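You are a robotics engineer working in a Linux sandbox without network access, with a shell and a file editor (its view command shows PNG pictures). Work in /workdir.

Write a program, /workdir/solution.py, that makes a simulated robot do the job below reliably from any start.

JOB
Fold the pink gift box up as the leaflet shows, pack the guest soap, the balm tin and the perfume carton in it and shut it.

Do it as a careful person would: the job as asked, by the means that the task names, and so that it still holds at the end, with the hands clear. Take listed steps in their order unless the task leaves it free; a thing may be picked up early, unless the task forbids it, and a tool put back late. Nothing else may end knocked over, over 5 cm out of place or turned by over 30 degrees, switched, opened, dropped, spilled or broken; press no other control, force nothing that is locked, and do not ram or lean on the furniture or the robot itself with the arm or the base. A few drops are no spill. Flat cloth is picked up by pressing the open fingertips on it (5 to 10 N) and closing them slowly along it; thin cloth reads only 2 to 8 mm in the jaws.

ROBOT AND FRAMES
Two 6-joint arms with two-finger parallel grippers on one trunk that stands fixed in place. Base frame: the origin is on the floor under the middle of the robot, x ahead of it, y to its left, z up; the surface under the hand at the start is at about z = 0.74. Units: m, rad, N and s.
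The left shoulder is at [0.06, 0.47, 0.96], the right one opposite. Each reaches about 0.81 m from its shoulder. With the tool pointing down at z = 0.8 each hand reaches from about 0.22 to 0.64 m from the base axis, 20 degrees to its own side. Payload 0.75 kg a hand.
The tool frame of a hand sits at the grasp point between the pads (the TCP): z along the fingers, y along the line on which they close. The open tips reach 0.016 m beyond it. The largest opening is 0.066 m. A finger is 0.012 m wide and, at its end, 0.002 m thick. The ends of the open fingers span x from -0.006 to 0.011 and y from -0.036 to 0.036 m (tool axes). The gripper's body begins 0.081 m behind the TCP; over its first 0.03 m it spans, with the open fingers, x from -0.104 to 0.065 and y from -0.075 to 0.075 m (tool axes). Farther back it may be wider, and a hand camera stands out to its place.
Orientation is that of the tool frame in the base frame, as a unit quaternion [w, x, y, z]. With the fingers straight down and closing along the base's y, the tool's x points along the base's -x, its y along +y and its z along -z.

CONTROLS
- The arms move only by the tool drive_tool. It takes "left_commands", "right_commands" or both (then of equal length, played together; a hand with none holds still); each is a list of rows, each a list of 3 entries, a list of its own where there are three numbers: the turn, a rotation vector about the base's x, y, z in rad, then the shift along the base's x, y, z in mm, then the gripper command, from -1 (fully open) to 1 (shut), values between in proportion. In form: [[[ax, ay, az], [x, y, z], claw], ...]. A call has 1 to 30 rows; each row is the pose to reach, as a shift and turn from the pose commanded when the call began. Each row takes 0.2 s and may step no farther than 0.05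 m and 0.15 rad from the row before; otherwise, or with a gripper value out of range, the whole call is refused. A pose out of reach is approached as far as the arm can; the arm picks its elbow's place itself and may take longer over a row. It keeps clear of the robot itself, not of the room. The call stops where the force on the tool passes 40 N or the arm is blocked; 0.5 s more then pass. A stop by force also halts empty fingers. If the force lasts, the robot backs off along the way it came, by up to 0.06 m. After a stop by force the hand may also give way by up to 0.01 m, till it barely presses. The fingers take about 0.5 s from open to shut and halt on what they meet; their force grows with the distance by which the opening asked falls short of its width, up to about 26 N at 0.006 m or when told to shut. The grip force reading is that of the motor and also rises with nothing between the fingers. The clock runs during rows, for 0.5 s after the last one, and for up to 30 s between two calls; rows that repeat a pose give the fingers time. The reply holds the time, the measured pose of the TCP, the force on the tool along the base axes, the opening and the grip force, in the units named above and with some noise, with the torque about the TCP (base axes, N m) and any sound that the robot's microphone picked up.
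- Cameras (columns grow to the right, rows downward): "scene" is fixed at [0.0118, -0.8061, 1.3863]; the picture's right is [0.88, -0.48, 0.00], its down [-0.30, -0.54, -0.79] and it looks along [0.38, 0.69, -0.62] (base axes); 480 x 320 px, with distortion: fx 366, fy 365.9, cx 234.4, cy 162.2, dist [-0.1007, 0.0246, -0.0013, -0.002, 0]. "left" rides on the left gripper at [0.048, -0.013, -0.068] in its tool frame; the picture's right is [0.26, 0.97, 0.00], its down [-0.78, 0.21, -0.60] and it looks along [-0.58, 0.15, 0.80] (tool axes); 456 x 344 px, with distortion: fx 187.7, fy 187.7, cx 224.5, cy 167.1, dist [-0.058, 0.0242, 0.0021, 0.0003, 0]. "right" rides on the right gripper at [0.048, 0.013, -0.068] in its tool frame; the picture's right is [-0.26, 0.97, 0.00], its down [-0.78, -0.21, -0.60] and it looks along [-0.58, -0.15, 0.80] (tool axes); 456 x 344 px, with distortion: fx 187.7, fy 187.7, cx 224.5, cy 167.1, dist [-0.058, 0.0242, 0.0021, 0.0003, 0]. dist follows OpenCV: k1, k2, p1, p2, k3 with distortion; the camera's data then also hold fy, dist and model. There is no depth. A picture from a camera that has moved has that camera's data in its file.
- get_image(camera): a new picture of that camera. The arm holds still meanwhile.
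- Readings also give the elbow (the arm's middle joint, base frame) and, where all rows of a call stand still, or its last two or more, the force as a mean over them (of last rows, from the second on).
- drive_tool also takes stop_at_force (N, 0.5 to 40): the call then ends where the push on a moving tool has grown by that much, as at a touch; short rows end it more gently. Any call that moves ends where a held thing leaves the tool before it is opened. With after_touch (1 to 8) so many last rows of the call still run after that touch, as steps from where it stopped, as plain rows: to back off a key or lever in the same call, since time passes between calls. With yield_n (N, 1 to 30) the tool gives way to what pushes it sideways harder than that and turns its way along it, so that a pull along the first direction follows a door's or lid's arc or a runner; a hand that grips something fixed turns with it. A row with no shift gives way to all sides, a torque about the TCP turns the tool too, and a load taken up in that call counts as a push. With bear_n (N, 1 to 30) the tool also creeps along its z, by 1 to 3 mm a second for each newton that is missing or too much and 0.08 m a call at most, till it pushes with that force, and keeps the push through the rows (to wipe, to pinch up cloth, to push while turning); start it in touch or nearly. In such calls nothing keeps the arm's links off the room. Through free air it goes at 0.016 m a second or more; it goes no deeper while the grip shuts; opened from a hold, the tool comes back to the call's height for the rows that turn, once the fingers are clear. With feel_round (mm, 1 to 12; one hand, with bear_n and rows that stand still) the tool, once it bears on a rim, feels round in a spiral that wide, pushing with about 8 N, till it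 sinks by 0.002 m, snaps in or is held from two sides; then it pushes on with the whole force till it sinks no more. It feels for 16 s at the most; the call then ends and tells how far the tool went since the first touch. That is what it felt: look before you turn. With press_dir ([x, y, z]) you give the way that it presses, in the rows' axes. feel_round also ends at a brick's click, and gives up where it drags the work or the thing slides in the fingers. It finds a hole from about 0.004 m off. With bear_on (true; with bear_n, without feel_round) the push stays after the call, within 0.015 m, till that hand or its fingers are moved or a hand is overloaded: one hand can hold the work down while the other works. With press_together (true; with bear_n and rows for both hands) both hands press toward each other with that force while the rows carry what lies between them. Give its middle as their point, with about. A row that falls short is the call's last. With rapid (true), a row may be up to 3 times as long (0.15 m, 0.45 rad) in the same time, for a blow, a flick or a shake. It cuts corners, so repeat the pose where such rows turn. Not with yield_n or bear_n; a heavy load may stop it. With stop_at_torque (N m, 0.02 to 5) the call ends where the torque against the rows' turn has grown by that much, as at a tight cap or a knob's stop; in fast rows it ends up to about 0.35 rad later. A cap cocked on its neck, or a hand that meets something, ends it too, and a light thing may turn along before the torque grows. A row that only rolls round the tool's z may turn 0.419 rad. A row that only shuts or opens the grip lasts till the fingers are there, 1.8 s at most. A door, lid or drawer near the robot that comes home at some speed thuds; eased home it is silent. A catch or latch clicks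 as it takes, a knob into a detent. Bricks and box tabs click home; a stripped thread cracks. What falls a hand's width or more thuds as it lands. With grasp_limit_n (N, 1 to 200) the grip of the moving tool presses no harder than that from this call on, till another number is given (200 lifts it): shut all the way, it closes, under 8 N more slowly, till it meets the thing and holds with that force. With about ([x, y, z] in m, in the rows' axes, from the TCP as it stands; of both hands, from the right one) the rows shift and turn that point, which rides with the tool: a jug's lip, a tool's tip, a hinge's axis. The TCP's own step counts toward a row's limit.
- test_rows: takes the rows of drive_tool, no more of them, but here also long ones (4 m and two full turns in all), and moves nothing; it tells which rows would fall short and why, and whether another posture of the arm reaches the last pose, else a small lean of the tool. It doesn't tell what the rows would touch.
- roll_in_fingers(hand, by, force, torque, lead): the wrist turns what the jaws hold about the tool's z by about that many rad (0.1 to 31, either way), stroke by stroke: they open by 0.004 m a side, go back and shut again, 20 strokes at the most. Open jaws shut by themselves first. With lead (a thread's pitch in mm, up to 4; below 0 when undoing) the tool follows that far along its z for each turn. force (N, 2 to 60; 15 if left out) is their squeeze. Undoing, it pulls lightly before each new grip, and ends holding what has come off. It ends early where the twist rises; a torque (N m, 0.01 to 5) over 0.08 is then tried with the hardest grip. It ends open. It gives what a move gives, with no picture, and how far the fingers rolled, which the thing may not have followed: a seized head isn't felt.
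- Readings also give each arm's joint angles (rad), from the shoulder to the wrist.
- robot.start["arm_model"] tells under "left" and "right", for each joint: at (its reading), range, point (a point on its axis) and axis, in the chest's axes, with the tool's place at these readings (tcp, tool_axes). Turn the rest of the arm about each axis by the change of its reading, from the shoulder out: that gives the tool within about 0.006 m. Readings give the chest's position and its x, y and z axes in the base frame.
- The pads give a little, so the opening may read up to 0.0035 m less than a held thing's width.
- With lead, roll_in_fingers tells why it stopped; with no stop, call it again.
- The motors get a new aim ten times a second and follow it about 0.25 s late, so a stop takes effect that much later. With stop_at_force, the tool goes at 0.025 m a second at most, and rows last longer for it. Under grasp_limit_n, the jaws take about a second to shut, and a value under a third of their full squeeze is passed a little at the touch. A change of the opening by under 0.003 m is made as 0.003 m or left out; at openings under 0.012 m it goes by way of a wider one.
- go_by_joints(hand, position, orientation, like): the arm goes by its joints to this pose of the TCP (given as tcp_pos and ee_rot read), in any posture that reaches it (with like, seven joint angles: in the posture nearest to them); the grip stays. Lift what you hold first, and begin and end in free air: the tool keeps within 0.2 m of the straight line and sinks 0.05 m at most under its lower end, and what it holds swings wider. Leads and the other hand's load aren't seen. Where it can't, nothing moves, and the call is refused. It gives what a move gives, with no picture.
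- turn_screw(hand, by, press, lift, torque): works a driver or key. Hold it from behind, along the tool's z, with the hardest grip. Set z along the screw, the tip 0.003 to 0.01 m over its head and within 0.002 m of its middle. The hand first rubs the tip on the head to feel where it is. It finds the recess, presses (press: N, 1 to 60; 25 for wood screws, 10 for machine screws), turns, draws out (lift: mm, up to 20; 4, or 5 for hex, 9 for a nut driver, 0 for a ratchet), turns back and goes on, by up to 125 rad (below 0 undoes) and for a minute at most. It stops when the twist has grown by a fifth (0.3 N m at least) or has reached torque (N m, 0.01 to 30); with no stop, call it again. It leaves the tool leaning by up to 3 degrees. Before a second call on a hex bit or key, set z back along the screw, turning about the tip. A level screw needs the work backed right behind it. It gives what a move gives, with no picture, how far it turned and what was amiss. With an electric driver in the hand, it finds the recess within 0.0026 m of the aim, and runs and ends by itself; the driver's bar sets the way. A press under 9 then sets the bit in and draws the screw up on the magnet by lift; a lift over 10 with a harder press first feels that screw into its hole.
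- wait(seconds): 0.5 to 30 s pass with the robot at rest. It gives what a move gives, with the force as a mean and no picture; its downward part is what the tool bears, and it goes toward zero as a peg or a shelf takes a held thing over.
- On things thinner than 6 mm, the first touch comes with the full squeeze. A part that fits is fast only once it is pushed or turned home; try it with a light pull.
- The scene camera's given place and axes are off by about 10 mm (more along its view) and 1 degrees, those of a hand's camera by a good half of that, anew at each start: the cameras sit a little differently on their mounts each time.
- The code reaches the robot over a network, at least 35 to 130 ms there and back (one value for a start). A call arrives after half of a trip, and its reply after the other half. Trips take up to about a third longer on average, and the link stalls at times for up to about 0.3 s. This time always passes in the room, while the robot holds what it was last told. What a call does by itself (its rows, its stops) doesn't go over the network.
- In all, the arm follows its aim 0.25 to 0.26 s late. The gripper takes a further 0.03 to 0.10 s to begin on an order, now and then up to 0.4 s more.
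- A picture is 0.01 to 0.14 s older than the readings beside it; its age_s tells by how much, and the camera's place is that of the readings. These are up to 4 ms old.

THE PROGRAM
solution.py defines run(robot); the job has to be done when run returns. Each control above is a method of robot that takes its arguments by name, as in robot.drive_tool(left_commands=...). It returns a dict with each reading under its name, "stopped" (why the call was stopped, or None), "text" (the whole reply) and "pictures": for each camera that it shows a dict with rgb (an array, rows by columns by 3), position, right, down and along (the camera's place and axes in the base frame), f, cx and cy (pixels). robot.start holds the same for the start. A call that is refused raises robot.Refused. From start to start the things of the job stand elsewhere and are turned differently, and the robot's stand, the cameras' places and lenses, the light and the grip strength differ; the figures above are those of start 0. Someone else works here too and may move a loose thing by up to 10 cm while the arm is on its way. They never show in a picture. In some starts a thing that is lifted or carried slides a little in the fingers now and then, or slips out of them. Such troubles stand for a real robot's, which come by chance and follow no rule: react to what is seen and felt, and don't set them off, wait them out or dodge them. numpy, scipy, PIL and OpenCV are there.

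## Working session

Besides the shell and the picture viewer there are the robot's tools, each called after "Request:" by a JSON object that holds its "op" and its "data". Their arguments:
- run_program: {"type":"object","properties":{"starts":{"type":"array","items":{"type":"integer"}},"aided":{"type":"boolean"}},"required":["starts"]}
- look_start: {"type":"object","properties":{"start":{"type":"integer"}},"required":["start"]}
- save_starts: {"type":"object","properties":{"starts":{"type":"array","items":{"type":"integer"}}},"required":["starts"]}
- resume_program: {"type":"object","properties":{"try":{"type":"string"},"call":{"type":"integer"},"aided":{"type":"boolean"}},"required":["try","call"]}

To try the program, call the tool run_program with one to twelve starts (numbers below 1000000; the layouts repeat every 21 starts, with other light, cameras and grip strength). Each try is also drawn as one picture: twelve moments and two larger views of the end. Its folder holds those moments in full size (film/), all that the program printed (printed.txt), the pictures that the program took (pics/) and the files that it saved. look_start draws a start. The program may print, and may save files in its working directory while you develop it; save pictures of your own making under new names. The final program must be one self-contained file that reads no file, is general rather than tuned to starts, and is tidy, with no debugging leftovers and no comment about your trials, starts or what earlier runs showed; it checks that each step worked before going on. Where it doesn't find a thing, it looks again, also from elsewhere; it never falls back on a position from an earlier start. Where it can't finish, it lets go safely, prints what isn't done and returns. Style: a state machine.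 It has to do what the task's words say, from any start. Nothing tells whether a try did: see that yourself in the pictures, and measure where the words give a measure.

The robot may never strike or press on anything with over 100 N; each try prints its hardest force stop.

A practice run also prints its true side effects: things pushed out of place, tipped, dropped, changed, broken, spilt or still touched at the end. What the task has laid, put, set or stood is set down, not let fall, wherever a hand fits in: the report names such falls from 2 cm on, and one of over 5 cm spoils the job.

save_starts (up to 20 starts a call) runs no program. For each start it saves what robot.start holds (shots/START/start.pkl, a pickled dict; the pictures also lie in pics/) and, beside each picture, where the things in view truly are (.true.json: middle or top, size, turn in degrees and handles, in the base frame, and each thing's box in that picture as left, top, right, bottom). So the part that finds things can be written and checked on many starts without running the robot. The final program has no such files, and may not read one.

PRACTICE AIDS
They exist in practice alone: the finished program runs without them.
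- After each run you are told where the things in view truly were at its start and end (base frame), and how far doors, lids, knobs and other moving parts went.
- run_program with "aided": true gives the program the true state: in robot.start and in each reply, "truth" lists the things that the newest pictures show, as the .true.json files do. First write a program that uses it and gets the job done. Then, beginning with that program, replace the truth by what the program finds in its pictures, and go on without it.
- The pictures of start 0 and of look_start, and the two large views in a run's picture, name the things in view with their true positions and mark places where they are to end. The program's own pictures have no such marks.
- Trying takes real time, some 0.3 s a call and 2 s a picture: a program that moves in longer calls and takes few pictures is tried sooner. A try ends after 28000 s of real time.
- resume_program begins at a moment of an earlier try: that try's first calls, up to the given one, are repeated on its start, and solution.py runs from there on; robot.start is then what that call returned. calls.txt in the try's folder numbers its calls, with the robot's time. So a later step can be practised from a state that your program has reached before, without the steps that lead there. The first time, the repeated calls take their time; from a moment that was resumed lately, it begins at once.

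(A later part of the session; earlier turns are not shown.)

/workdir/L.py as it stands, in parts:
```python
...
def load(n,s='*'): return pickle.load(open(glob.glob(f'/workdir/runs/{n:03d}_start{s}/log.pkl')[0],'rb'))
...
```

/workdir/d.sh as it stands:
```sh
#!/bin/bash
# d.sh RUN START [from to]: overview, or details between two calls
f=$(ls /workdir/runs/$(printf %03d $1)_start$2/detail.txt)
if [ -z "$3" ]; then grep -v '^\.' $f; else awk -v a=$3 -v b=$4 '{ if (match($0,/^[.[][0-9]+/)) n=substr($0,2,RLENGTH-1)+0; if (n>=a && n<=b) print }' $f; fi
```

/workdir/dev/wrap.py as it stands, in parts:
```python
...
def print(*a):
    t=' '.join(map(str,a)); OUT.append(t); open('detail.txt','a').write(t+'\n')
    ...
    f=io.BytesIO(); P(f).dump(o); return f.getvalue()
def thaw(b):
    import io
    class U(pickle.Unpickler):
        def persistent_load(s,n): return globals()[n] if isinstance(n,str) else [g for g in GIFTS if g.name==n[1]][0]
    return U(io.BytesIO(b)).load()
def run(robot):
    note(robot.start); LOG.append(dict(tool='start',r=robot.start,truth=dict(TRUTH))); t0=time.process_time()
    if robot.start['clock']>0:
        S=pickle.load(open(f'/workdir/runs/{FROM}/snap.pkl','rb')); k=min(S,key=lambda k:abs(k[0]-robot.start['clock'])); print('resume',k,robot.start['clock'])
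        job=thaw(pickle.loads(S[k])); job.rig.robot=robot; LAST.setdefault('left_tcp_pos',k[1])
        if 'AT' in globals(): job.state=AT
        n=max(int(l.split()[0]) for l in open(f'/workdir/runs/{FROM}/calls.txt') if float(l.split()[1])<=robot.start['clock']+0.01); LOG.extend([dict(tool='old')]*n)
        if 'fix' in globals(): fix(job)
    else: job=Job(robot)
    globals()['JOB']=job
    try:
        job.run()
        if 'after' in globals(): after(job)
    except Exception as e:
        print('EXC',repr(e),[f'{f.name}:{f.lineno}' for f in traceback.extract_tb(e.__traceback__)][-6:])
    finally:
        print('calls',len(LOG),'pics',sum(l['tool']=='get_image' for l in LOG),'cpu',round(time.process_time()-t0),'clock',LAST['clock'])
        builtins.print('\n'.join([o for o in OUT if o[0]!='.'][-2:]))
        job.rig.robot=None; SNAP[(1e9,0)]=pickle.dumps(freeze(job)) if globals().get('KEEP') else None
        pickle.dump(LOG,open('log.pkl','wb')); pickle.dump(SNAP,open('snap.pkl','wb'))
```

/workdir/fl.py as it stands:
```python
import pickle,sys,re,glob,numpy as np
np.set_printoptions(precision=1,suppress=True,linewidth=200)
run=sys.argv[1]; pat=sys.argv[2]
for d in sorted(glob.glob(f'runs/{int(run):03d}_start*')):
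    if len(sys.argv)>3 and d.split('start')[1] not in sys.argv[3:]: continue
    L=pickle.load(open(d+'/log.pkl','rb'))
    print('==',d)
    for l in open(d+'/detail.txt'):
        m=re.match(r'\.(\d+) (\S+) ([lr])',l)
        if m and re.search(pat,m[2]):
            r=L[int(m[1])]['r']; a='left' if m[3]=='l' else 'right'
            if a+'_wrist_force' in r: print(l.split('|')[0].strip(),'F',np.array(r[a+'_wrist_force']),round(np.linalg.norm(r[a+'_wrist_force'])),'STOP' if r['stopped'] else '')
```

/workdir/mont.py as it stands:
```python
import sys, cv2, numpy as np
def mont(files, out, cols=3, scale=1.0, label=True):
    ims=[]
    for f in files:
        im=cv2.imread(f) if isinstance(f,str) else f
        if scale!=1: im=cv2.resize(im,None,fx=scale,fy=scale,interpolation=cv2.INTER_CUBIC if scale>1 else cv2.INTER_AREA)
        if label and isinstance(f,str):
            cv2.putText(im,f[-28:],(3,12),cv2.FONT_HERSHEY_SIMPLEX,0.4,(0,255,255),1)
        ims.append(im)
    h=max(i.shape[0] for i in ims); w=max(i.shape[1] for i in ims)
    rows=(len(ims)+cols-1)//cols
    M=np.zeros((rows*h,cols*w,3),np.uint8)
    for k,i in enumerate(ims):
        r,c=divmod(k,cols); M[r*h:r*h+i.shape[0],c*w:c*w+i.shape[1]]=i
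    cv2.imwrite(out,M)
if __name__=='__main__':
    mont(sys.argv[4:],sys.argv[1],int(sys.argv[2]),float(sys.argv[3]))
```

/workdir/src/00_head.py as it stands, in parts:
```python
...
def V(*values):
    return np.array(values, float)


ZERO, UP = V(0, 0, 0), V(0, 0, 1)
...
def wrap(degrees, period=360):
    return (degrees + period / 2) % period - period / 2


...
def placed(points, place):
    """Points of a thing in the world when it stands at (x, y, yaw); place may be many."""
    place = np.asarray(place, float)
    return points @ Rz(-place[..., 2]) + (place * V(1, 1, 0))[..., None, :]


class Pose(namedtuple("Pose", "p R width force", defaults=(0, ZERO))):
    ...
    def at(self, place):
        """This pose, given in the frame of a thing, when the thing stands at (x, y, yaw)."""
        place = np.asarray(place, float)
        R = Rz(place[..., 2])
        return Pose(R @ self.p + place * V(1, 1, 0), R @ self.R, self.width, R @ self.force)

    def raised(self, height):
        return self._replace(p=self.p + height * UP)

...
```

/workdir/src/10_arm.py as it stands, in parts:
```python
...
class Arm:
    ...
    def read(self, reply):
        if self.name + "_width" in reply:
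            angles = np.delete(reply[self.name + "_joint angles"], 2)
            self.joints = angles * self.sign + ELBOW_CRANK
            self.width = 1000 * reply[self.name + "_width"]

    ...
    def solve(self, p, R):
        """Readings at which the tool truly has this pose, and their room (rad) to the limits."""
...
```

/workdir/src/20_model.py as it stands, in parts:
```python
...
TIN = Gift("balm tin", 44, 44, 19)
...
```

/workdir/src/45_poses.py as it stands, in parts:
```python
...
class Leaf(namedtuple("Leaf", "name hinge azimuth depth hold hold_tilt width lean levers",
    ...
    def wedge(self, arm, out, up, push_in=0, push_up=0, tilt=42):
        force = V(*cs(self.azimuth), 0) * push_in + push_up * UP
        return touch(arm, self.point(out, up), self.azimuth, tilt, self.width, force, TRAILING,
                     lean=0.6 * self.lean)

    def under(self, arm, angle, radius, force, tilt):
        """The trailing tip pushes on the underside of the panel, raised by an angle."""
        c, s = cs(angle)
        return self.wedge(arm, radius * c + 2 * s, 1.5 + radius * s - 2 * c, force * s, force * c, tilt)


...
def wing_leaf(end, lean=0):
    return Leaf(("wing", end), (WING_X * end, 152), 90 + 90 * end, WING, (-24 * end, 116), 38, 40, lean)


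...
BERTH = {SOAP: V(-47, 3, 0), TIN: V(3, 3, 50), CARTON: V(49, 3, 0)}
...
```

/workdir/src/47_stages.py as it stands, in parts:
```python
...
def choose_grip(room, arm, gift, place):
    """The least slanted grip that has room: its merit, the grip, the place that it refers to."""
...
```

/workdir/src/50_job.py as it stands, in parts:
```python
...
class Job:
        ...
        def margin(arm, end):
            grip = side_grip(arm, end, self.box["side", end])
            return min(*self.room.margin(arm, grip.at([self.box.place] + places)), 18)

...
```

```bash
cd /workdir && ./d.sh 57 40 218 262 | grep -v -e 'rest:' -e 'let_go' -e 'look:' | cut -c1-170; echo; ./d.sh 57 14 455 490 | grep -v -e 'rest:' -e 'let_go' -e 'look:'| cut -c1-190
```

```text
.218 lever:1636 r[1.8 -126. 3.8] e[-0.7 -2.4 2.6] w52.7 |
.219 lever:1637 r[3.2 -121.4 3.9] e[0.7 -1.3 2.5] w42.9 | @=(398,6,1)
.220 lever:1641 r[4.1 -118.9 13.1] e[1.6 -0.4 1.4] w41.8 | top=11 inner=16
.221 lever:1644 r[4. -122.7 25.8] e[1.5 0.9 0.9] w51.3 | @=(398,8,1) top=0 inner=2
.222 lever:1636 r[1.1 -122.1 4.1] e[-1.4 -2. 2.9] w59.7 |
.223 lever:1637 r[2.8 -118.9 3.7] e[0.3 -2.3 2.3] w50.5 | @=(399,9,1)
.224 lever:1641 r[3.4 -112.8 15.6] e[0.9 1.4 0. ] w44.6 | top=18 inner=16
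.225 lever:1644 r[4.2 -120.4 26.3] e[1.7 0.4 1.2] w58.3 | @=(399,11,1) top=4 inner=3
  LOOK err[ 5.7 -6.2 -0.6] mis 0.000 top 6/4 |
.229 hover:1359 l[5. -71.5 70.8] e[2.5 -1.5 -3.2] w0.0 |
.230 hovermis 0.006
.231 pin:1368 l[4.2 -70.5 5.1] e[1.7 -0.5 1.1] w0.0 | @=(399,10,1)
.232 swing:1651 r[5.3 -133.4 34.5] e[2.8 1.8 2.1] w50.0 |
.233 swing:1653 r[5.1 -116.5 19.9] e[2.6 -3.3 -0.3] w50.2 | top=7 inner=5
.234 swing:1656 r[5.5 -104.9 39. ] e[3. -4.8 -2.6] w50.5 | top=29 inner=15
.235 swing:1657 r[4.2 -133.1 86.6] e[1.7 0.1 -0.8] w50.0 | top=9 inner=3
.236 swing:1651 r[2.2 -153.2 14.1] e[-0.3 0.5 -1.5] w0.0 |
.237 swing:1653 r[1.5 -141.3 1.7] e[-1. -9.5 -1.8] w0.0 |
   STOP stopped in row 4 (left hand): the force on the tool passed its limit at 40 N (the readings are from after the  ['swing:1656', 'work:1326', 'go:1322', 'move:1990']
.238 swing:1656 r[7.4 -137.4 4.8] e[-0. 0. 0.] w0.0 | @=(402,14,3)
Trouble at 'hook': stopped in row 4 (left hand): the force on the tool passed its limit at 40 N (the readings are from after the stop); the commanded pose is now the meas
[239] 466.0 recover
  LOOK err[ 6.5 -4.2 -1. ] mis 0.000 front 3/0 top 9/10 |
[248] 484.3 hook
.248 hover:1359 r[2.9 -125.8 70. ] e[0.4 0.2 2.9] w54.3 |
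.249 hovermis 0.001
.250 lever:1636 r[3.2 -124.4 4.3] e[0.7 -0.8 3.1] w52.1 |
.251 lever:1637 r[4.4 -121.5 3.9] e[1.9 -1.4 2.4] w42.4 | @=(403,14,3)
.252 lever:1641 r[5.4 -119.1 13. ] e[2.9 -0.6 1.2] w41.8 | top=22 inner=16
.253 lever:1644 r[4.3 -124.4 22.5] e[1.8 -0.8 -2.3] w52.1 | top=9 inner=4
.254 lever:1636 r[3.6 -119.3 4.1] e[1.1 0.8 2.8] w58.9 |
.255 lever:1637 r[4.6 -117.8 3.6] e[2.1 -1.2 2.2] w49.4 | @=(403,15,3)
.256 lever:1641 r[5.7 -113.4 15.8] e[3.2 0.1 0.2] w46.2 | @=(403,14,3) top=32 inner=17
.257 lever:1644 r[4.2 -121.1 24.1] e[1.7 -1. -1. ] w58.6 | @=(403,16,3) top=13 inner=5
  LOOK err[ 5.7 -5.6 -1. ] mis 0.000 top 12/13 inner 0/5 |
.261 hover:1359 l[1. -70.5 72.3] e[-1.5 -0.5 -1.7] w0.0 |
.262 hovermis 0.005

[455] 977.8 pack
[455] 977.8 shut
.455 hover:1359 r[2.5 -40. 77.9] e[2.5 0. 0.6] w30.4 |
.456 hovermis 0.015
.457 shut:1882 r[-0.1 -40.9 51. ] e[-0.1 -0.8 0.7] w30.7 | top=93 inner=86
.458 shut:1883 l[3.6 148.5 38.9] e[1.1 -0.5 -0.5] w0.0 | top=95 inner=84 back=35
.459 shut:1885 l[5.9 37.7 58.7] e[3.4 0.3 1.3] w61.7 | back=91 lid=46 be+=99
.460 shut:1888 l[6.7 36.6 58.7] e[4.2 -0.2 2.1] w62.0 |
.461 shut:1889 r[3.9 -95.4 80.6] e[1.4 -0.4 0.6] w0.0 | lid=48
.462 shut:1891 r[-51.7 -107.4 123.8] e[2.3 -0. 1.2] w66.0 |
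  LOOK err[-2.2 -5.4 -0.8] mis 0.000 top 80/95 inner 98/84 back 93/91 lid 46/48 s- 102/90 be+ 90/99 be- 90/101 w+ 96/91 w- 95/91 |
.465 shut:1900 l[5. 31.8 52.5] e[0.9 -0.8 1.4] w61.7 | @=(393,-56,7) lid=61
  LOOK err[-1.8 -5.3 -1. ] mis 0.000 top 80/95 inner 98/84 back 90/91 lid 61/61 s- 102/90 be+ 90/99 be- 90/101 w+ 96/91 w- 95/91 |
.468 shut:1908 r[3.3 -94.9 80.7] e[0.8 0.1 0.7] w0.0 |
.469 shut:1909 r[3.3 -51.2 81.6] e[0.8 -0.4 -1.1] w0.0 |
.470 shut:1910 r[2.7 -39.4 72.4] e[0.2 1.2 -1.6] w0.0 l[5.2 31. 51.8] e[0.6 -1.8 0.8] w62.0 | @=(393,-57,7) flap=108 be+=95
.471 shut:1912 r[-0.3 -41.3 45.9] e[-2.8 4.2 -0.8] w0.0 l[5.6 27.2 44.2] e[1. -2.6 5.5] w62.3 | @=(394,-58,7) lid=75 flap=117 be+=93
.472 shut:1914 r[3.7 -70.5 57.8] e[1.2 -0.5 -0.2] w0.0 l[2.1 30.7 28.4] e[-2.5 1.3 -5.6] w62.0 | @=(393,-58,7) back=87 lid=96 flap=83 be+=89 be-=89
.473 shut:1916 r[5.5 -111.1 80.1] e[3. -1.1 0.1] w0.0 |
.474 shut:1917 l[2.6 30.6 28.5] e[-2. 1.3 -4. ] w62.0 |
.475 shut:1918 l[4.5 30. 35.4] e[-0.1 0.2 -3. ] w61.7 |
  LOOK err[-2.2 -6.1 -1.2] mis 0.001 top 80/95 inner 98/84 back 86/87 lid 91/96 flap 88/83 s- 102/90 w+ 96/90 w- 95/90 |
[479] 1021.4 shut
The box is folded, packed and shut.
calls 483 pics 148 cpu 16 clock 1030.3
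```

```bash
cd /workdir && cat > fmax.py <<'EOF'
import pickle,sys,re,glob,numpy as np,collections
D=collections.defaultdict(list)
for run in sys.argv[1:]:
  for d in sorted(glob.glob(f'runs/{int(run):03d}_start*')):
    L=pickle.load(open(d+'/log.pkl','rb'))
    for l in open(d+'/detail.txt'):
        m=re.match(r'\.(\d+) (\S+) ([lr])',l)
        if m:
            r=L[int(m[1])].get('r',{})
            for a in('left','right'):
                if a+'_wrist_force' in r: D[m[2],a[0]].append(round(np.linalg.norm(r[a+'_wrist_force'])))
for k,v in sorted(D.items(),key=lambda kv:-max(kv[1])):
    if max(v)>27: print(k,len(v),'med',np.median(v),sorted(v)[::-1][:12])
EOF
python3 fmax.py 57; python3 fl.py 57 'land:1723|draw' | cut -c1-130 | grep -v ==
```

```text
('swing:1656', 'l') 64 med 25.0 [38, 38, 37, 35, 34, 34, 33, 32, 30, 30, 30, 29]
('swing:1653', 'r') 64 med 22.0 [37, 30, 29, 27, 27, 26, 25, 25, 25, 25, 25, 24]
('draw:1726', 'l') 20 med 21.0 [37, 36, 35, 34, 33, 33, 33, 31, 21, 21, 21, 20]
('roll:1775', 'l') 8 med 33.0 [36, 35, 33, 33, 33, 33, 33, 29]
('lever:1641', 'l') 103 med 10.0 [34, 33, 33, 31, 31, 31, 30, 30, 29, 29, 29, 29]
('roll:1773', 'l') 10 med 31.0 [34, 33, 32, 31, 31, 31, 30, 30, 29, 27]
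('swing:1657', 'l') 63 med 21.0 [33, 30, 29, 29, 29, 29, 29, 28, 28, 28, 28, 28]
('land:1723', 'l') 20 med 28.5 [33, 33, 33, 31, 31, 31, 30, 29, 29, 29, 28, 28]
('roll:1764', 'l') 10 med 30.5 [33, 32, 31, 31, 31, 30, 30, 29, 29, 27]
('swing:1653', 'l') 64 med 19.5 [32, 29, 28, 28, 28, 28, 27, 27, 27, 27, 27, 26]
('roll:1763', 'l') 10 med 28.0 [32, 29, 29, 28, 28, 28, 27, 27, 27, 26]
('lever:1637', 'l') 103 med 10.0 [31, 31, 29, 27, 24, 24, 24, 23, 21, 20, 20, 19]
('swing:1656', 'r') 64 med 22.0 [31, 30, 29, 29, 28, 28, 27, 26, 26, 26, 26, 26]
('lever:1641', 'r') 103 med 10.0 [30, 30, 30, 30, 29, 29, 29, 29, 29, 29, 28, 28]
('pin:1368', 'l') 79 med 18.0 [30, 29, 28, 27, 27, 27, 27, 26, 26, 26, 26, 26]
('swing:1651', 'l') 64 med 19.5 [30, 29, 29, 28, 27, 27, 27, 27, 26, 26, 26, 26]
('tuck:1811', 'l') 16 med 12.5 [30, 27, 26, 23, 23, 21, 21, 19, 6, 6, 6, 6]
('pin:1368', 'r') 79 med 10.0 [29, 26, 24, 24, 24, 24, 24, 23, 23, 23, 23, 23]
('tuck:1807', 'l') 16 med 16.5 [29, 26, 23, 21, 21, 20, 19, 19, 14, 11, 11, 10]
('tuck:1808', 'l') 16 med 16.5 [28, 28, 27, 23, 22, 21, 20, 20, 13, 12, 12, 11]
.255 land:1723 l[77.3 10.4 10.6] e[-0.3 0.9 0.8] w64.8 F [-0.9  0.9 25. ] 25 
.258 draw:1726 l[65.7 12.9 9.4] e[1.5 3.3 1. ] w41.6 F [ 6.6 -4.7 16.3] 18 
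.264 land:1723 l[-77.4 11.2 10.6] e[0.2 1.7 0.8] w64.8 F [-1.7  4.5 31.1] 31 
.266 draw:1726 l[-67.6 11.3 9.1] e[-3.5 1.7 0.7] w44.8 F [-10.7  13.3  30.9] 35 
.260 land:1723 l[78.7 11.1 11.1] e[1.1 1.6 1.3] w65.7 F [ 4.7 -5.  28.5] 29 
.263 draw:1726 l[67.4 11.3 10.3] e[3.3 1.8 1.9] w41.2 F [ 7.9 -8.  17.4] 21 
.269 land:1723 l[-76.8 10.8 11.2] e[0.8 1.2 1.3] w64.5 F [-0.1  1.4 32.9] 33 
.271 draw:1726 l[-67.9 10. 10.5] e[-3.8 0.5 2.1] w42.8 F [-8.4 10.8 30. ] 33 
.250 land:1723 l[77.3 12.5 10. ] e[-0.3 3. 0.1] w64.9 F [-1.2  1.7 27.8] 28 
.253 draw:1726 l[67.1 13.2 9.8] e[2.9 3.7 1.4] w41.4 F [ 6.2 -4.4 18.1] 20 
.259 land:1723 l[-79.4 11.5 10.2] e[-1.8 1.9 0.4] w65.1 F [-3.4  5.8 29.8] 31 
.261 draw:1726 l[-68. 11. 9.9] e[0. -0. 0.] w43.9 F [ 1.5 -1.4 -0.9] 2 STOP
.272 land:1723 l[77. 12.4 9.6] e[-0.6 2.8 -0.2] w65.3 F [ 3.4 -1.7 27. ] 27 
.275 draw:1726 l[67.3 12.8 10.2] e[3.2 3.3 1.8] w41.9 F [ 9.7 -7.9 17. ] 21 
.281 land:1723 l[-77.6 11.4 11. ] e[0. 1.8 1.2] w64.6 F [-1.   2.3 28.2] 28 
.283 draw:1726 l[-67.8 11.5 8.7] e[-3.7 1.9 0.3] w43.5 F [-12.   13.3  32.4] 37 
.275 land:1723 l[78. 12.4 10.2] e[0.4 2.8 0.3] w64.8 F [-5.2  4.4 25.3] 26 
.278 draw:1726 l[66.8 13.8 9.2] e[2.6 4.3 0.8] w43.0 F [ 0.   0.3 19.3] 19 
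.284 land:1723 l[-77.2 13.4 9.1] e[0.3 3.9 -0.7] w64.8 F [-4.8  6.7 32.3] 33 
.286 draw:1726 l[-67.2 12.3 9.1] e[-3.1 2.8 0.7] w44.4 F [-10.3  12.9  29.4] 34 
.254 land:1723 l[77.9 11.1 11. ] e[0.4 1.6 1.2] w65.9 F [ 4.8 -1.1 32.9] 33 
.257 draw:1726 l[67.5 12.6 10. ] e[3.3 3.1 1.6] w41.4 F [ 1.7  0.7 17.9] 18 
.263 land:1723 l[-79.2 10.3 10.4] e[-1.6 0.8 0.6] w65.1 F [-4.5  4.5 26.8] 28 
.265 draw:1726 l[-67.7 10.2 9. ] e[-3.5 0.7 0.6] w41.8 F [-8.9  9.5 28.2] 31 
.258 land:1723 l[77.2 11.2 11.5] e[-0.4 1.7 1.7] w65.2 F [-3.5  4.8 27. ] 28 
.261 draw:1726 l[67.4 13.1 10.3] e[3.3 3.5 1.9] w40.7 F [ 5.  -2.3 16.8] 18 
.267 land:1723 l[-77.6 11.4 11.2] e[-0. 1.8 1.4] w64.8 F [ 1.2  0.1 28.7] 29 
.269 draw:1726 l[-70.5 9.6 11.1] e[-0. -0. 0.] w51.8 F [ 2.1 -3.1  1.1] 4 STOP
.289 land:1723 l[77.1 11.4 11.3] e[-0.4 1.9 1.5] w65.2 F [-1.9  3.6 28.3] 29 
.292 draw:1726 l[68. 12.2 10.6] e[3.9 2.7 2.2] w41.4 F [10.  -9.  16.4] 21 
.298 land:1723 l[-77.2 12.2 10.9] e[0.4 2.6 1.1] w65.5 F [-1.4  3.  30.2] 30 
.300 draw:1726 l[-66.4 12.3 10.1] e[-2.2 2.7 1.7] w43.6 F [-9.1 12.6 29.5] 33 
.285 land:1723 l[75.4 10.5 9.8] e[-2.2 0.9 -0. ] w65.1 F [-2.9  2.7 27.7] 28 
.288 draw:1726 l[66.1 13.2 9.2] e[2. 3.6 0.8] w40.8 F [ 7.7 -5.  16.5] 19 
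.294 land:1723 l[-76.8 10.5 10.4] e[0.7 1. 0.6] w65.3 F [ 3.9 -4.2 26.9] 28 
.296 draw:1726 l[-69.9 9.9 9.7] e[-5.7 0.3 1.3] w42.7 F [-10.3  11.   29.9] 33 
.262 land:1723 l[77.9 11.9 10.1] e[0.3 2.3 0.3] w65.3 F [ 1.6  0.3 27.2] 27 
.265 draw:1726 l[66.5 14.5 8.7] e[2.3 5. 0.3] w41.8 F [ 4.3 -3.  16.8] 18 
.271 land:1723 l[-77.4 12.8 9.9] e[0.2 3.2 0.1] w64.7 F [-0.1  3.2 30.8] 31 
.273 draw:1726 l[-67.3 12.3 9. ] e[-3.1 2.7 0.6] w43.7 F [-10.8  13.4  31.3] 36 
```

```bash
cd /workdir && cat > ez.py <<'EOF'
import sys,re,glob
for run in sys.argv[2:]:
  for d in sorted(glob.glob(f'runs/{int(run):03d}_start*')):
    o={'r':[],'l':[]}; st=''
    for l in open(d+'/detail.txt'):
        if l[0]=='[': st=l.split()[-1]
        m=re.match(r'\.(\d+) (\S+) ([lr])\[.*?\] e\[(.*?)\]',l)
        if m and re.search(sys.argv[1],m[2]): o[m[3]].append(st[:2]+m[2][0]+m[4].split()[2])
    print(d[5:]); 
    for a in o: print('  ',a,' '.join(o[a]))
EOF
python3 ez.py 'lever:1637|pin:|land:1723' 57
```

```text
057_start1
   r sil0.1 sil0.1 sip-0.9 hol-0.4 hol-0.2 tup-0.6 wil-0.3 wil-0.7 wip-1.5 flp-0.8
   l sip-0.4 sil0.7 sil0.3 hop-0.1 frp-0.1 frl0.8 frl0.8 tup-0.8 wip0.2 wil1.4 wil2.1 wil1.9 fll1.4 fll1.3
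057_start14
   r sip-0.8 sil0. sil0.6 hol0.5 hol0.3 tup-1.1 wip-0.5 wil0.2 wil0.1 flp0.5
   l sil0.5 sil0.9 sip-0.3 hop0.6 frp0.2 frl1.3 frl1.3 tup0. wil-0.2 wil0.9 wip-0.9 fll0.5 fll0.1
057_start26
   r sil1.1 sil0.9 sip0.4 hol1. hol1. tup-0.6 wil0.5 wil1.4 wip0.8 flp-0.
   l sip0.6 sil0. sil0.4 hop1.1 frp0.9 frl0.1 frl0.4 frl-0.2 frl1.2 tup0.8 wip-0.4 wil0.3 wil0.1 fll0.7 fll0.6
057_start27
   r sil-0.7 sil-1.1 sip-0.4 hol-0.7 hol-1.4 tup-0.8 wil-0.1 wil-1.3 wip-1.4 wip-0.9 wip-1.7 wip-1.7 wip-1.9 wip-1.6 wip-1.8 flp-0.5
   l sip-0.6 sil0.3 sil0.5 hop-0.6 frp0.1 frl0.3 frl-0.7 tup-0.4 wip0.2 wil1.7 wil1.1 fll0.7 fll1. fll1.4
057_start30
   r sil-0.1 sil0.7 sip-0.4 hol-0.3 hol-0.2 tup-1.1 wil0.2 wil0.7 wip-1. flp-1.5
   l sip0.1 sil-0. sil0.7 hop0.2 frp0.7 frl1.2 frl0.6 tup0.1 wip0.3 wil0.9 wil0.9 wil0.8 wil1. fll0.7 fll0.7
057_start37
   r sip0.5 sil1.5 sil1.8 hol0.9 hol1.6 tup-0.4 wil3. wil2.4 wip0.4 flp0.2
   l sil1.3 sil1.2 sip0.1 hop-0.2 frp0. frl1.7 frl1.4 frl1.5 frl1.1 tup0.4 wip0.2 wil1.5 wil1.8 wil1.7 fll1.8 fll0.9
057_start40
   r sil2.1 sil2.6 sip0.9 hol2.5 hol2.3 hol2.4 hol2.2 tup0.9 wip0.1 wil1.4 wil1.5 flp0.8
   l sip0.4 sil-0.1 sil1. hop1.1 hop0.9 frp0.3 frl-0. frl0.6 tup0.5 wil0.9 wil0.8 wip0.3 fll-0.2 fll0.1
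057_start8
   r sil1.5 sil1.5 sip0.5 hol1.2 hol1.7 tup0.4 wip0.5 wil0.7 wil1.3 flp2.6
   l sip-0.6 sil0.6 sil1.1 hop-0.4 frp-0.3 frl0.3 frl0.1 tup0.4 wil0.5 wil0.5 wip-0.9 fll0.7 fll0.6
```

```bash
cd /workdir && ./d.sh 57 27 352 460 | grep -v -e 'rest:' -e 'let_go' -e 'look:' -e hover -e 'swing:1651' -e 'pin:'| cut -c1-170
```

```text
.352 swing:1657 r[110.2 159.1 84.2] e[-0.5 -0.2 -1.3] w40.3 | w+=91
  LOOK err[-6.1 -4.3 -1. ] mis 0.001 s- 86/91 be+ 90/84 be- 90/101 w+ 95/91 |
[356] 743.1 wings
.358 lever:1636 l[-98.4 158.6 6.9] e[0.9 -0.2 2.6] w46.2 |
.359 lever:1637 l[-98.4 160.5 6.2] e[-2.6 1.7 1.7] w37.1 | @=(358,2,-88)
.360 lever:1641 l[-97.3 160.3 12.3] e[-3. 1.5 -0.6] w34.3 | w-=25
.361 lever:1644 l[-103.7 158.3 18.5] e[-3.9 -0.5 -9.3] w45.8 | @=(359,0,-88) w-=7
.362 lever:1636 l[-96. 157.7 6.9] e[-0.7 -1.1 2.5] w54.6 |
.363 lever:1637 l[-95.2 159.4 5.7] e[-3.4 0.6 1.1] w46.2 | @=(361,2,-88)
.364 lever:1641 l[-90.7 159.3 14.9] e[-0.8 0.5 -0.9] w41.3 | @=(361,3,-88) w-=44
.365 lever:1644 l[-101. 158.3 20. ] e[-4.5 -0.5 -8.1] w53.9 | @=(362,1,-88) w-=17
  LOOK err[-6.  -3.9 -1. ] mis 0.000 s- 86/91 be+ 90/84 be- 90/101 w- 17/17 |
.373 swing:1653 l[-97.1 164.9 17.8] e[-6.4 5.6 -0.5] w40.3 |
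.374 swing:1656 l[-61.7 168.4 11.6] e[-20.4 9.2 -3.4] w41.6 | @=(365,3,-90) w-=63
.375 swing:1657 l[-111.5 156.4 78.7] e[-0.8 -2.9 -6.8] w40.3 | @=(366,4,-91) w-=32
  LOOK err[-6.6 -3.6 -1. ] mis 0.000 s- 86/91 be+ 90/84 be- 90/101 w+ 95/88 w- 32/32 |
[379] 796.3 wings
[379] 796.3 turn
.382 turn:1606 l[-87.2 20.9 18.1] e[0.7 -1.6 -5.4] w1.8 | @=(366,3,-91) tilt=2
.383 turn:1608 l[-88.8 -2.5 22. ] e[-1.2 -2.6 -4.5] w1.8 | @=(346,5,-89)
.384 turn:1610 l[-88.5 20. 69.6] e[-0.6 -2.5 -3.8] w29.7 | tilt=0
  LOOK err[-7.4 -2.7 -0.7] mis 0.001 s- 86/91 be+ 90/84 be- 90/101 w+ 95/88 |
[388] 811.3 turn
[388] 811.3 tuck
[388] 811.3 wings
.392 swing:1653 l[-96.3 164.4 17.3] e[-5.6 5.1 -1. ] w39.5 |
.393 swing:1656 l[-62.2 170.1 12.4] e[-20.9 10.9 -2.5] w40.9 | @=(349,8,-91) w-=65
.394 swing:1657 l[-111.2 157.3 79.9] e[-0.5 -1.9 -5.6] w39.5 | @=(350,9,-92) w-=35
  LOOK err[-6.7 -3.6 -0.6] mis 0.000 s- 86/91 be+ 90/84 be- 90/101 w+ 95/88 w- 35/35 |
[398] 834.6 wings
.402 swing:1653 l[-98.7 165.6 17.6] e[-8. 6.4 -0.7] w39.5 |
.403 swing:1656 l[-63.3 169.7 12.2] e[-22. 10.4 -2.8] w40.9 | @=(352,11,-94) w-=65
.404 swing:1657 l[-112.3 157.9 79.5] e[-1.6 -1.3 -6. ] w39.5 | @=(353,12,-94) w-=36
  LOOK err[-6.4 -3.6 -1. ] mis 0.000 s- 86/91 be+ 90/84 be- 90/101 w+ 95/88 w- 36/36 |
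[408] 855.8 wings
.412 swing:1653 l[-99.5 166.1 17.9] e[-8.9 6.8 -0.4] w40.3 |
.413 swing:1656 l[-61.6 169.1 13. ] e[-20.3 9.9 -2. ] w41.3 | @=(357,14,-97) w-=64
.414 swing:1657 l[-110.9 158. 79.4] e[-0.2 -1.3 -6.1] w40.3 | @=(358,15,-97) w-=36
  LOOK err[-6.7 -4.1 -1.1] mis 0.000 s- 86/91 be+ 90/84 be- 90/101 w+ 95/88 w- 37/36 |
[418] 876.3 wings
.422 swing:1653 l[-101. 165. 17.1] e[-10.4 5.8 -1.2] w39.9 |
.423 swing:1656 l[-62.5 167.9 12.5] e[-21.2 8.6 -2.4] w40.9 | @=(361,18,-99) w-=64
.424 swing:1657 l[-111.6 156.5 77.3] e[-0.9 -2.8 -8.2] w39.9 | @=(362,19,-100) w-=36
  LOOK err[-6.2 -3.2 -1.1] mis 0.000 s- 86/91 be+ 90/84 be- 90/101 w+ 95/88 w- 37/36 |
[428] 896.6 wings
[428] 896.6 turn
.431 turn:1606 l[-86.8 19.2 18.8] e[1.1 -3.3 -4.7] w1.8 | @=(363,18,-100) tilt=1
.432 turn:1608 l[-71.6 -10.2 20.5] e[0.5 -3. -5.9] w1.8 | @=(348,3,-89)
.433 turn:1610 l[-87.7 19.9 69.3] e[0.2 -2.6 -4.1] w29.7 | @=(347,3,-89) tilt=0
  LOOK err[-6.9 -2.6 -0.8] mis 0.001 be+ 90/84 be- 90/101 w+ 95/88 |
[437] 911.9 turn
[437] 911.9 tuck
[437] 911.9 wings
.441 swing:1653 l[-97. 165.1 17.4] e[-6.3 5.9 -0.9] w39.5 |
.442 swing:1656 l[-62.4 169.7 12. ] e[-21.2 10.4 -2.9] w40.6 | @=(350,5,-91) w-=66
.443 swing:1657 l[-111.7 157.5 79.8] e[-1. -1.7 -5.7] w39.5 | @=(352,7,-92) w-=38
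  LOOK err[-6.1 -3.8 -1.1] mis 0.000 be+ 90/84 be- 90/101 w+ 95/88 w- 39/38 |
[447] 935.0 wings
.451 swing:1653 l[-97.2 164.4 17. ] e[-6.5 5.2 -1.3] w39.5 |
.452 swing:1656 l[-46.8 160.9 16.9] e[-5.6 1.6 1.9] w39.9 | @=(353,8,-93) w-=172
.453 swing:1657 l[-111.3 157.5 79.1] e[-0.6 -1.7 -6.4] w39.5 | @=(354,8,-94) w-=92
  LOOK err[-6.5 -3.8 -1.3] mis 0.000 be+ 90/84 be- 90/101 w+ 95/88 w- 95/92 |
[457] 955.6 wings
[457] 955.6 advance
  GIFT guest soap [498.9 316.4  93.5] [-4.1 -9.6  2.5]
  GIFT perfume carton [ 303.4 -340.2   46. ] [-9.6 -3.2  0. ]
  GIFT balm tin [278.7 253.5  38.8] [-4.3 -6.5 23.8]
[460] 959.4 clear
[460] 959.4 turn
```

```bash
cd /workdir && python3 - <<'EOF'
import re,glob,numpy as np,collections
np.set_printoptions(precision=1,suppress=True,linewidth=200)
for pat in ('swing:1657','swing:1653','swing:1656'):
  print(pat)
  for d in sorted(glob.glob('runs/057_start*')):
    o=[]; st=''
    for l in open(d+'/detail.txt'):
        if l[0]=='[': st=l.split()[-1]
        m=re.match(r'\.(\d+) (\S+) ([lr])\[.*?\] e\[(.*?)\]',l)
        if m and m[2]==pat: o.append(st[0]+m[3]+'('+','.join(str(round(float(x))) for x in m[4].split())+')')
    print('  ',d[14:],' '.join(o[:6]+o[-1:]))
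EOF
```

```text
swing:1657
   1 sr(-1,2,2) sl(0,2,3) hr(0,-1,2) hr(0,-1,0) wr(1,1,-2) wl(1,1,-1) fl(1,1,1)
   14 sl(0,-1,1) sr(-1,-1,0) hr(1,-1,1) hr(2,-1,1) wl(0,-1,2) wr(2,-1,3) fl(2,0,2)
   26 sr(0,-1,1) sl(-1,0,0) hr(0,-1,1) hr(1,-1,1) wr(1,0,0) wl(-1,0,0) fl(2,1,0)
   27 sr(0,1,3) sl(1,0,2) hr(0,2,1) hr(2,1,2) wr(0,0,-1) wl(-1,-3,-7) fl(0,0,2)
   30 sr(2,0,-1) sl(2,0,1) hr(1,-1,0) hr(1,0,1) wr(1,0,-1) wl(2,-1,0) fl(0,3,2)
   37 sl(0,-3,0) sr(0,2,0) hr(0,0,0) hr(1,-3,0) wr(-1,-1,-1) wl(-1,0,0) fl(1,1,2)
   40 sr(1,0,-2) sl(-1,1,1) hr(2,0,-1) hr(1,0,-2) hr(0,0,1) wl(0,-2,3) fl(-1,1,2)
   8 sr(0,1,0) sl(-1,1,1) hr(0,0,1) hr(1,1,1) wl(-1,0,3) wr(1,0,2) fl(0,0,1)
swing:1653
   1 sr(-2,1,0) sl(1,2,1) hr(3,-1,-1) hr(1,-9,-3) wr(1,-1,-1) wl(0,-1,-1) fl(0,-1,0)
   14 sl(-2,1,0) sr(3,2,-1) hr(1,1,0) hr(2,-6,-1) wl(-2,-1,1) wr(2,-1,0) fl(2,0,0)
   26 sr(-2,1,0) sl(4,-2,0) hr(4,-2,0) hr(1,-10,-2) wr(-2,-2,0) wl(2,-1,0) fl(1,-1,0)
   27 sr(-2,0,0) sl(1,0,0) hr(1,-1,-1) hr(1,-8,-3) wr(-1,-1,-2) wl(-6,6,0) fl(2,-2,0)
   30 sr(-2,-1,0) sl(3,-1,-1) hr(0,-2,-2) hr(0,-10,-2) wr(-1,0,1) wl(3,-1,-1) fl(2,0,1)
   37 sl(-1,1,0) sr(2,0,1) hr(1,-2,0) hr(1,-9,-2) wr(0,1,0) wl(0,0,-1) fl(0,1,1)
   40 sr(-2,-1,0) sl(2,-1,0) hr(3,-3,0) hr(-1,-10,-2) hr(-2,2,0) hr(1,-8,-1) fl(1,-1,0)
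   8 sr(-3,-1,0) sl(1,-1,0) hr(2,-2,-1) hr(1,-9,-2) wl(-2,-2,1) wr(1,0,0) fl(1,0,0)
swing:1656
   1 sr(3,0,-1) sl(-3,1,0) hr(2,-2,-1) hr(4,-4,-1) wr(6,0,0) wl(-4,0,2) fl(2,2,-1)
   14 sl(3,0,-2) sr(-3,0,0) hr(1,-1,-2) hr(4,-3,2) wl(0,-2,2) wr(0,0,2) fl(2,1,-1)
   26 sr(3,-1,-1) sl(-2,-1,0) hr(2,-3,-2) hr(3,-3,3) wr(4,-1,2) wl(-2,-2,1) fl(0,0,-1)
   27 sr(1,-1,0) sl(-4,0,-2) hr(1,-2,-1) hr(4,-2,1) wr(2,-1,0) wl(-20,9,-3) fl(1,2,-2)
   30 sr(3,-1,-1) sl(-4,-1,-2) hr(0,-3,-2) hr(3,-4,1) wr(4,-1,1) wl(-4,1,1) fl(1,1,0)
   37 sl(3,1,0) sr(-3,1,-1) hr(1,-3,-2) hr(3,-4,2) wr(6,2,3) wl(-6,2,2) fl(0,3,-2)
   40 sr(4,0,-1) sl(-4,0,-2) hr(3,-5,-3) hr(0,0,0) hr(-3,-1,-4) hr(4,-7,1) fl(2,1,0)
   8 sr(4,0,-1) sl(-2,1,0) hr(2,-3,-1) hr(4,-5,0) wl(0,-2,2) wr(-2,-1,3) fl(2,3,-1)
```

```bash
cd /workdir && cat > t.py <<'EOF'
from L import *
src=open('dev/wrap.py').read()
exec(src[src.index('def thaw'):src.index('def run(')])
L=load(57,27)
S=pickle.load(open('runs/057_start27/snap.pkl','rb'))
k=min(S,key=lambda k:abs(k[0]-834.6)); job=thaw(pickle.loads(S[k]))
print(job.box.place,job.room.leaflet,job.stages[0].lean,np.degrees(job.left.offset))
arm=job.left; leaf=wing_leaf(-1,job.stages[0].lean)
way=[leaf.wedge(arm, leaf.depth + 14, 60), leaf.wedge(arm, leaf.depth + 12, 15),leaf.wedge(arm, leaf.depth + 10, 2.8), leaf.wedge(arm, leaf.depth - 10, 2.8, 1.5)]+[leaf.under(arm, a, .7 * leaf.depth, 1.5 + a / 60,np.interp(a, (50, 110), (42, 25))) for a in np.linspace(20, 178, 7)]
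for p in way:
    p=p.at(job.box.place); print(np.round(arm.solve(p.p,p.R)[0],3).tolist(),job.room.margin(arm,p).round())
for i in (400,401,402,403,404,450,451,452,453):
    r=L[i]['r']; print(i,r['left_wrist_force'],r['left_torque'],r['left_joint angles'],r['left_elbow'])
EOF
python3 t.py; ls runs/057_start27/film | head -20
```

```text
[343.3   5.4 -92.6] [ 600.  -144.    -4.5] -25 [-1.3 -0.2  0.1  0.9 -0.3 -2.4]
[-0.472, 0.833, 1.453, -1.17, 0.545, 0.428] 51.0
[-0.476, 0.937, 1.442, -1.325, 0.511, 0.604] 47.0
[-0.48, 0.968, 1.433, -1.365, 0.503, 0.646] 46.0
[-0.519, 0.989, 1.386, -1.334, 0.483, 0.579] 43.0
[-0.52, 0.979, 1.387, -1.317, 0.485, 0.559] 44.0
[-0.529, 0.963, 1.379, -1.275, 0.486, 0.504] 44.0
[-0.581, 0.956, 1.307, -0.902, 0.459, 0.13] 40.0
[-0.64, 0.981, 1.199, -0.491, 0.51, -0.275] 47.0
[-0.673, 1.015, 1.125, -0.342, 0.556, -0.426] 53.0
[-0.685, 1.044, 1.096, -0.333, 0.553, -0.444] 52.0
[-0.69, 1.07, 1.08, -0.334, 0.541, -0.446] 51.0
400 [1.3, -0.6, -4.7] [-0.07, -0.13, 0.14] [0.534, 0.298, 0.0, 1.796, 0.808, 0.99, 0.028] [0.185, 0.3959, 1.229]
401 [-6.1, 3.6, 4.8] [-0.05, 0.08, -0.16] [0.475, 0.749, 0.0, 1.634, 1.302, 0.518, -0.588] [0.2799, 0.3571, 1.1389]
402 [-5.0, 7.3, 7.9] [-0.01, 0.19, -0.12] [0.499, 0.798, 0.0, 1.571, 1.306, 0.494, -0.557] [0.2851, 0.347, 1.1271]
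403 [-18.5, 21.9, 25.0] [0.65, 0.46, 0.09] [0.649, 0.873, 0.0, 1.279, 0.333, 0.571, 0.435] [0.274, 0.308, 1.1071]
404 [7.5, -4.1, -5.6] [-0.01, -0.05, 0.19] [0.475, 0.634, 0.0, 1.628, 1.108, 0.569, -0.361] [0.2609, 0.3668, 1.167]
450 [-5.9, 3.1, 3.8] [-0.05, 0.05, -0.16] [0.471, 0.761, 0.0, 1.606, 1.279, 0.532, -0.569] [0.283, 0.356, 1.136]
451 [-6.0, 7.8, 7.5] [0.0, 0.15, -0.11] [0.501, 0.812, 0.0, 1.543, 1.278, 0.506, -0.532] [0.2869, 0.3464, 1.123]
452 [-16.9, 14.8, 24.4] [0.54, 0.33, 0.06] [0.677, 0.883, 0.0, 1.246, 0.34, 0.581, 0.429] [0.27, 0.3011, 1.104]
453 [7.7, -4.2, -4.0] [0.0, -0.1, 0.16] [0.476, 0.648, 0.0, 1.606, 1.107, 0.576, -0.36] [0.263, 0.3649, 1.1631]
00_0s.png
01_44s.png
02_89s.png
03_151s.png
04_217s.png
05_339s.png
06_474s.png
07_697s.png
08_817s.png
09_1007s.png
10_1176s.png
11_1403s.png
```

```bash
cd /workdir && cat >> L.py <<'EOF'
_src=open('/workdir/dev/wrap.py').read()
exec(_src[_src.index('def thaw'):_src.index('def run(')])
def job_at(n,s,clock):
    S=pickle.load(open(f'/workdir/runs/{n:03d}_start{s}/snap.pkl','rb'))
    return thaw(pickle.loads(S[min(S,key=lambda k:abs(k[0]-clock))]))
EOF
cat > t.py <<'EOF'
from L import *
job=job_at(57,27,1138.5); arm=job.left
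for place in (V(281,258.8,17.8),V(287.1,265.8,11.8)):
    m,grip,pl=choose_grip(job.room,arm,TIN,place)
    berth=placed(V(BERTH[TIN]), job.box.place)[0] + job.box.place[2] * UP
    print(m,pl,np.round(grip.R[:,2],2).tolist(),berth)
    for p in (grip.at(pl),grip.at(pl).raised(120),grip.at(berth).raised(120),grip.at(berth)):
        print('  ',np.round(arm.solve(p.p,p.R)[0],2).tolist(),job.room.margin(arm,p).round())
EOF
python3 t.py; cat rooms.py
```

```text
20.48336492568279 [281.  258.8  47.8] [0.0, -0.0, -1.0] [384.4 -38.9  48.8]
   [-0.74, 0.54, 2.07, -0.01, 0.53, 0.02] 45.0
   [-0.74, 0.22, 1.98, -0.01, 0.95, 0.02] 100.0
   [-0.98, 1.37, -0.0, -0.01, 1.78, -0.24] -12.0
   [-0.98, 1.57, -0.0, -0.01, 1.58, -0.24] -28.0
20.39095439532419 [287.1 265.8  56.8] [0.0, -0.0, -1.0] [384.4 -38.9  48.8]
   [-0.71, 0.54, 2.07, -0.01, 0.53, -0.11] 48.0
   [-0.71, 0.22, 1.98, -0.01, 0.95, -0.11] 104.0
   [-0.98, 1.37, -0.0, -0.01, 1.78, -0.24] -12.0
   [-0.98, 1.57, -0.0, -0.01, 1.58, -0.24] -28.0
from L import *
ims=[];out={};OLD=pickle.load(open('rooms.pkl','rb'))
for i in range(21):
    S,T=shot(i); b=Box(tplace(T['pink gift box'])); vs=[]
    for c in('left','right','scene'):
        v=View(S['pictures'][c],Arm(c,S) if c!='scene' else None); v.d=S['pictures'][c]; e,A=v.eye,v.axes
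        if locate_camera(v,b): vs.append(v)
        elif c=='scene': v.eye,v.axes=e,A; vs.append(v)
    R=Room(find_table(vs)); R.leaflet=find_leaflet(vs,b,R); G=[find_gift(vs,g,R) for g in GIFTS]
    print(i,(R.leaflet-OLD[i][1]).astype(int),[None if p is None or g.name not in T else wrap(p-tplace(T[g.name]),V(1e4,1e4,180)).round().astype(int).tolist()[:3 if g is not TIN else 2] for g,p in zip(GIFTS,G)])
    out[i]=(R.table,R.leaflet,b.place,[tplace(T[g.name]) for g in GIFTS])
    c=cv2.findContours(np.uint8(R.on_table(GROUND)>0),0,2)[0][0]; c=cv2.convexHull(c)[:,0]
    ims.append(draw(v,[placed(LEAFLET,R.leaflet),GROUND[c[:,1],c[:,0]]]))
mont(ims,'view/a.png',5,0.7)
```

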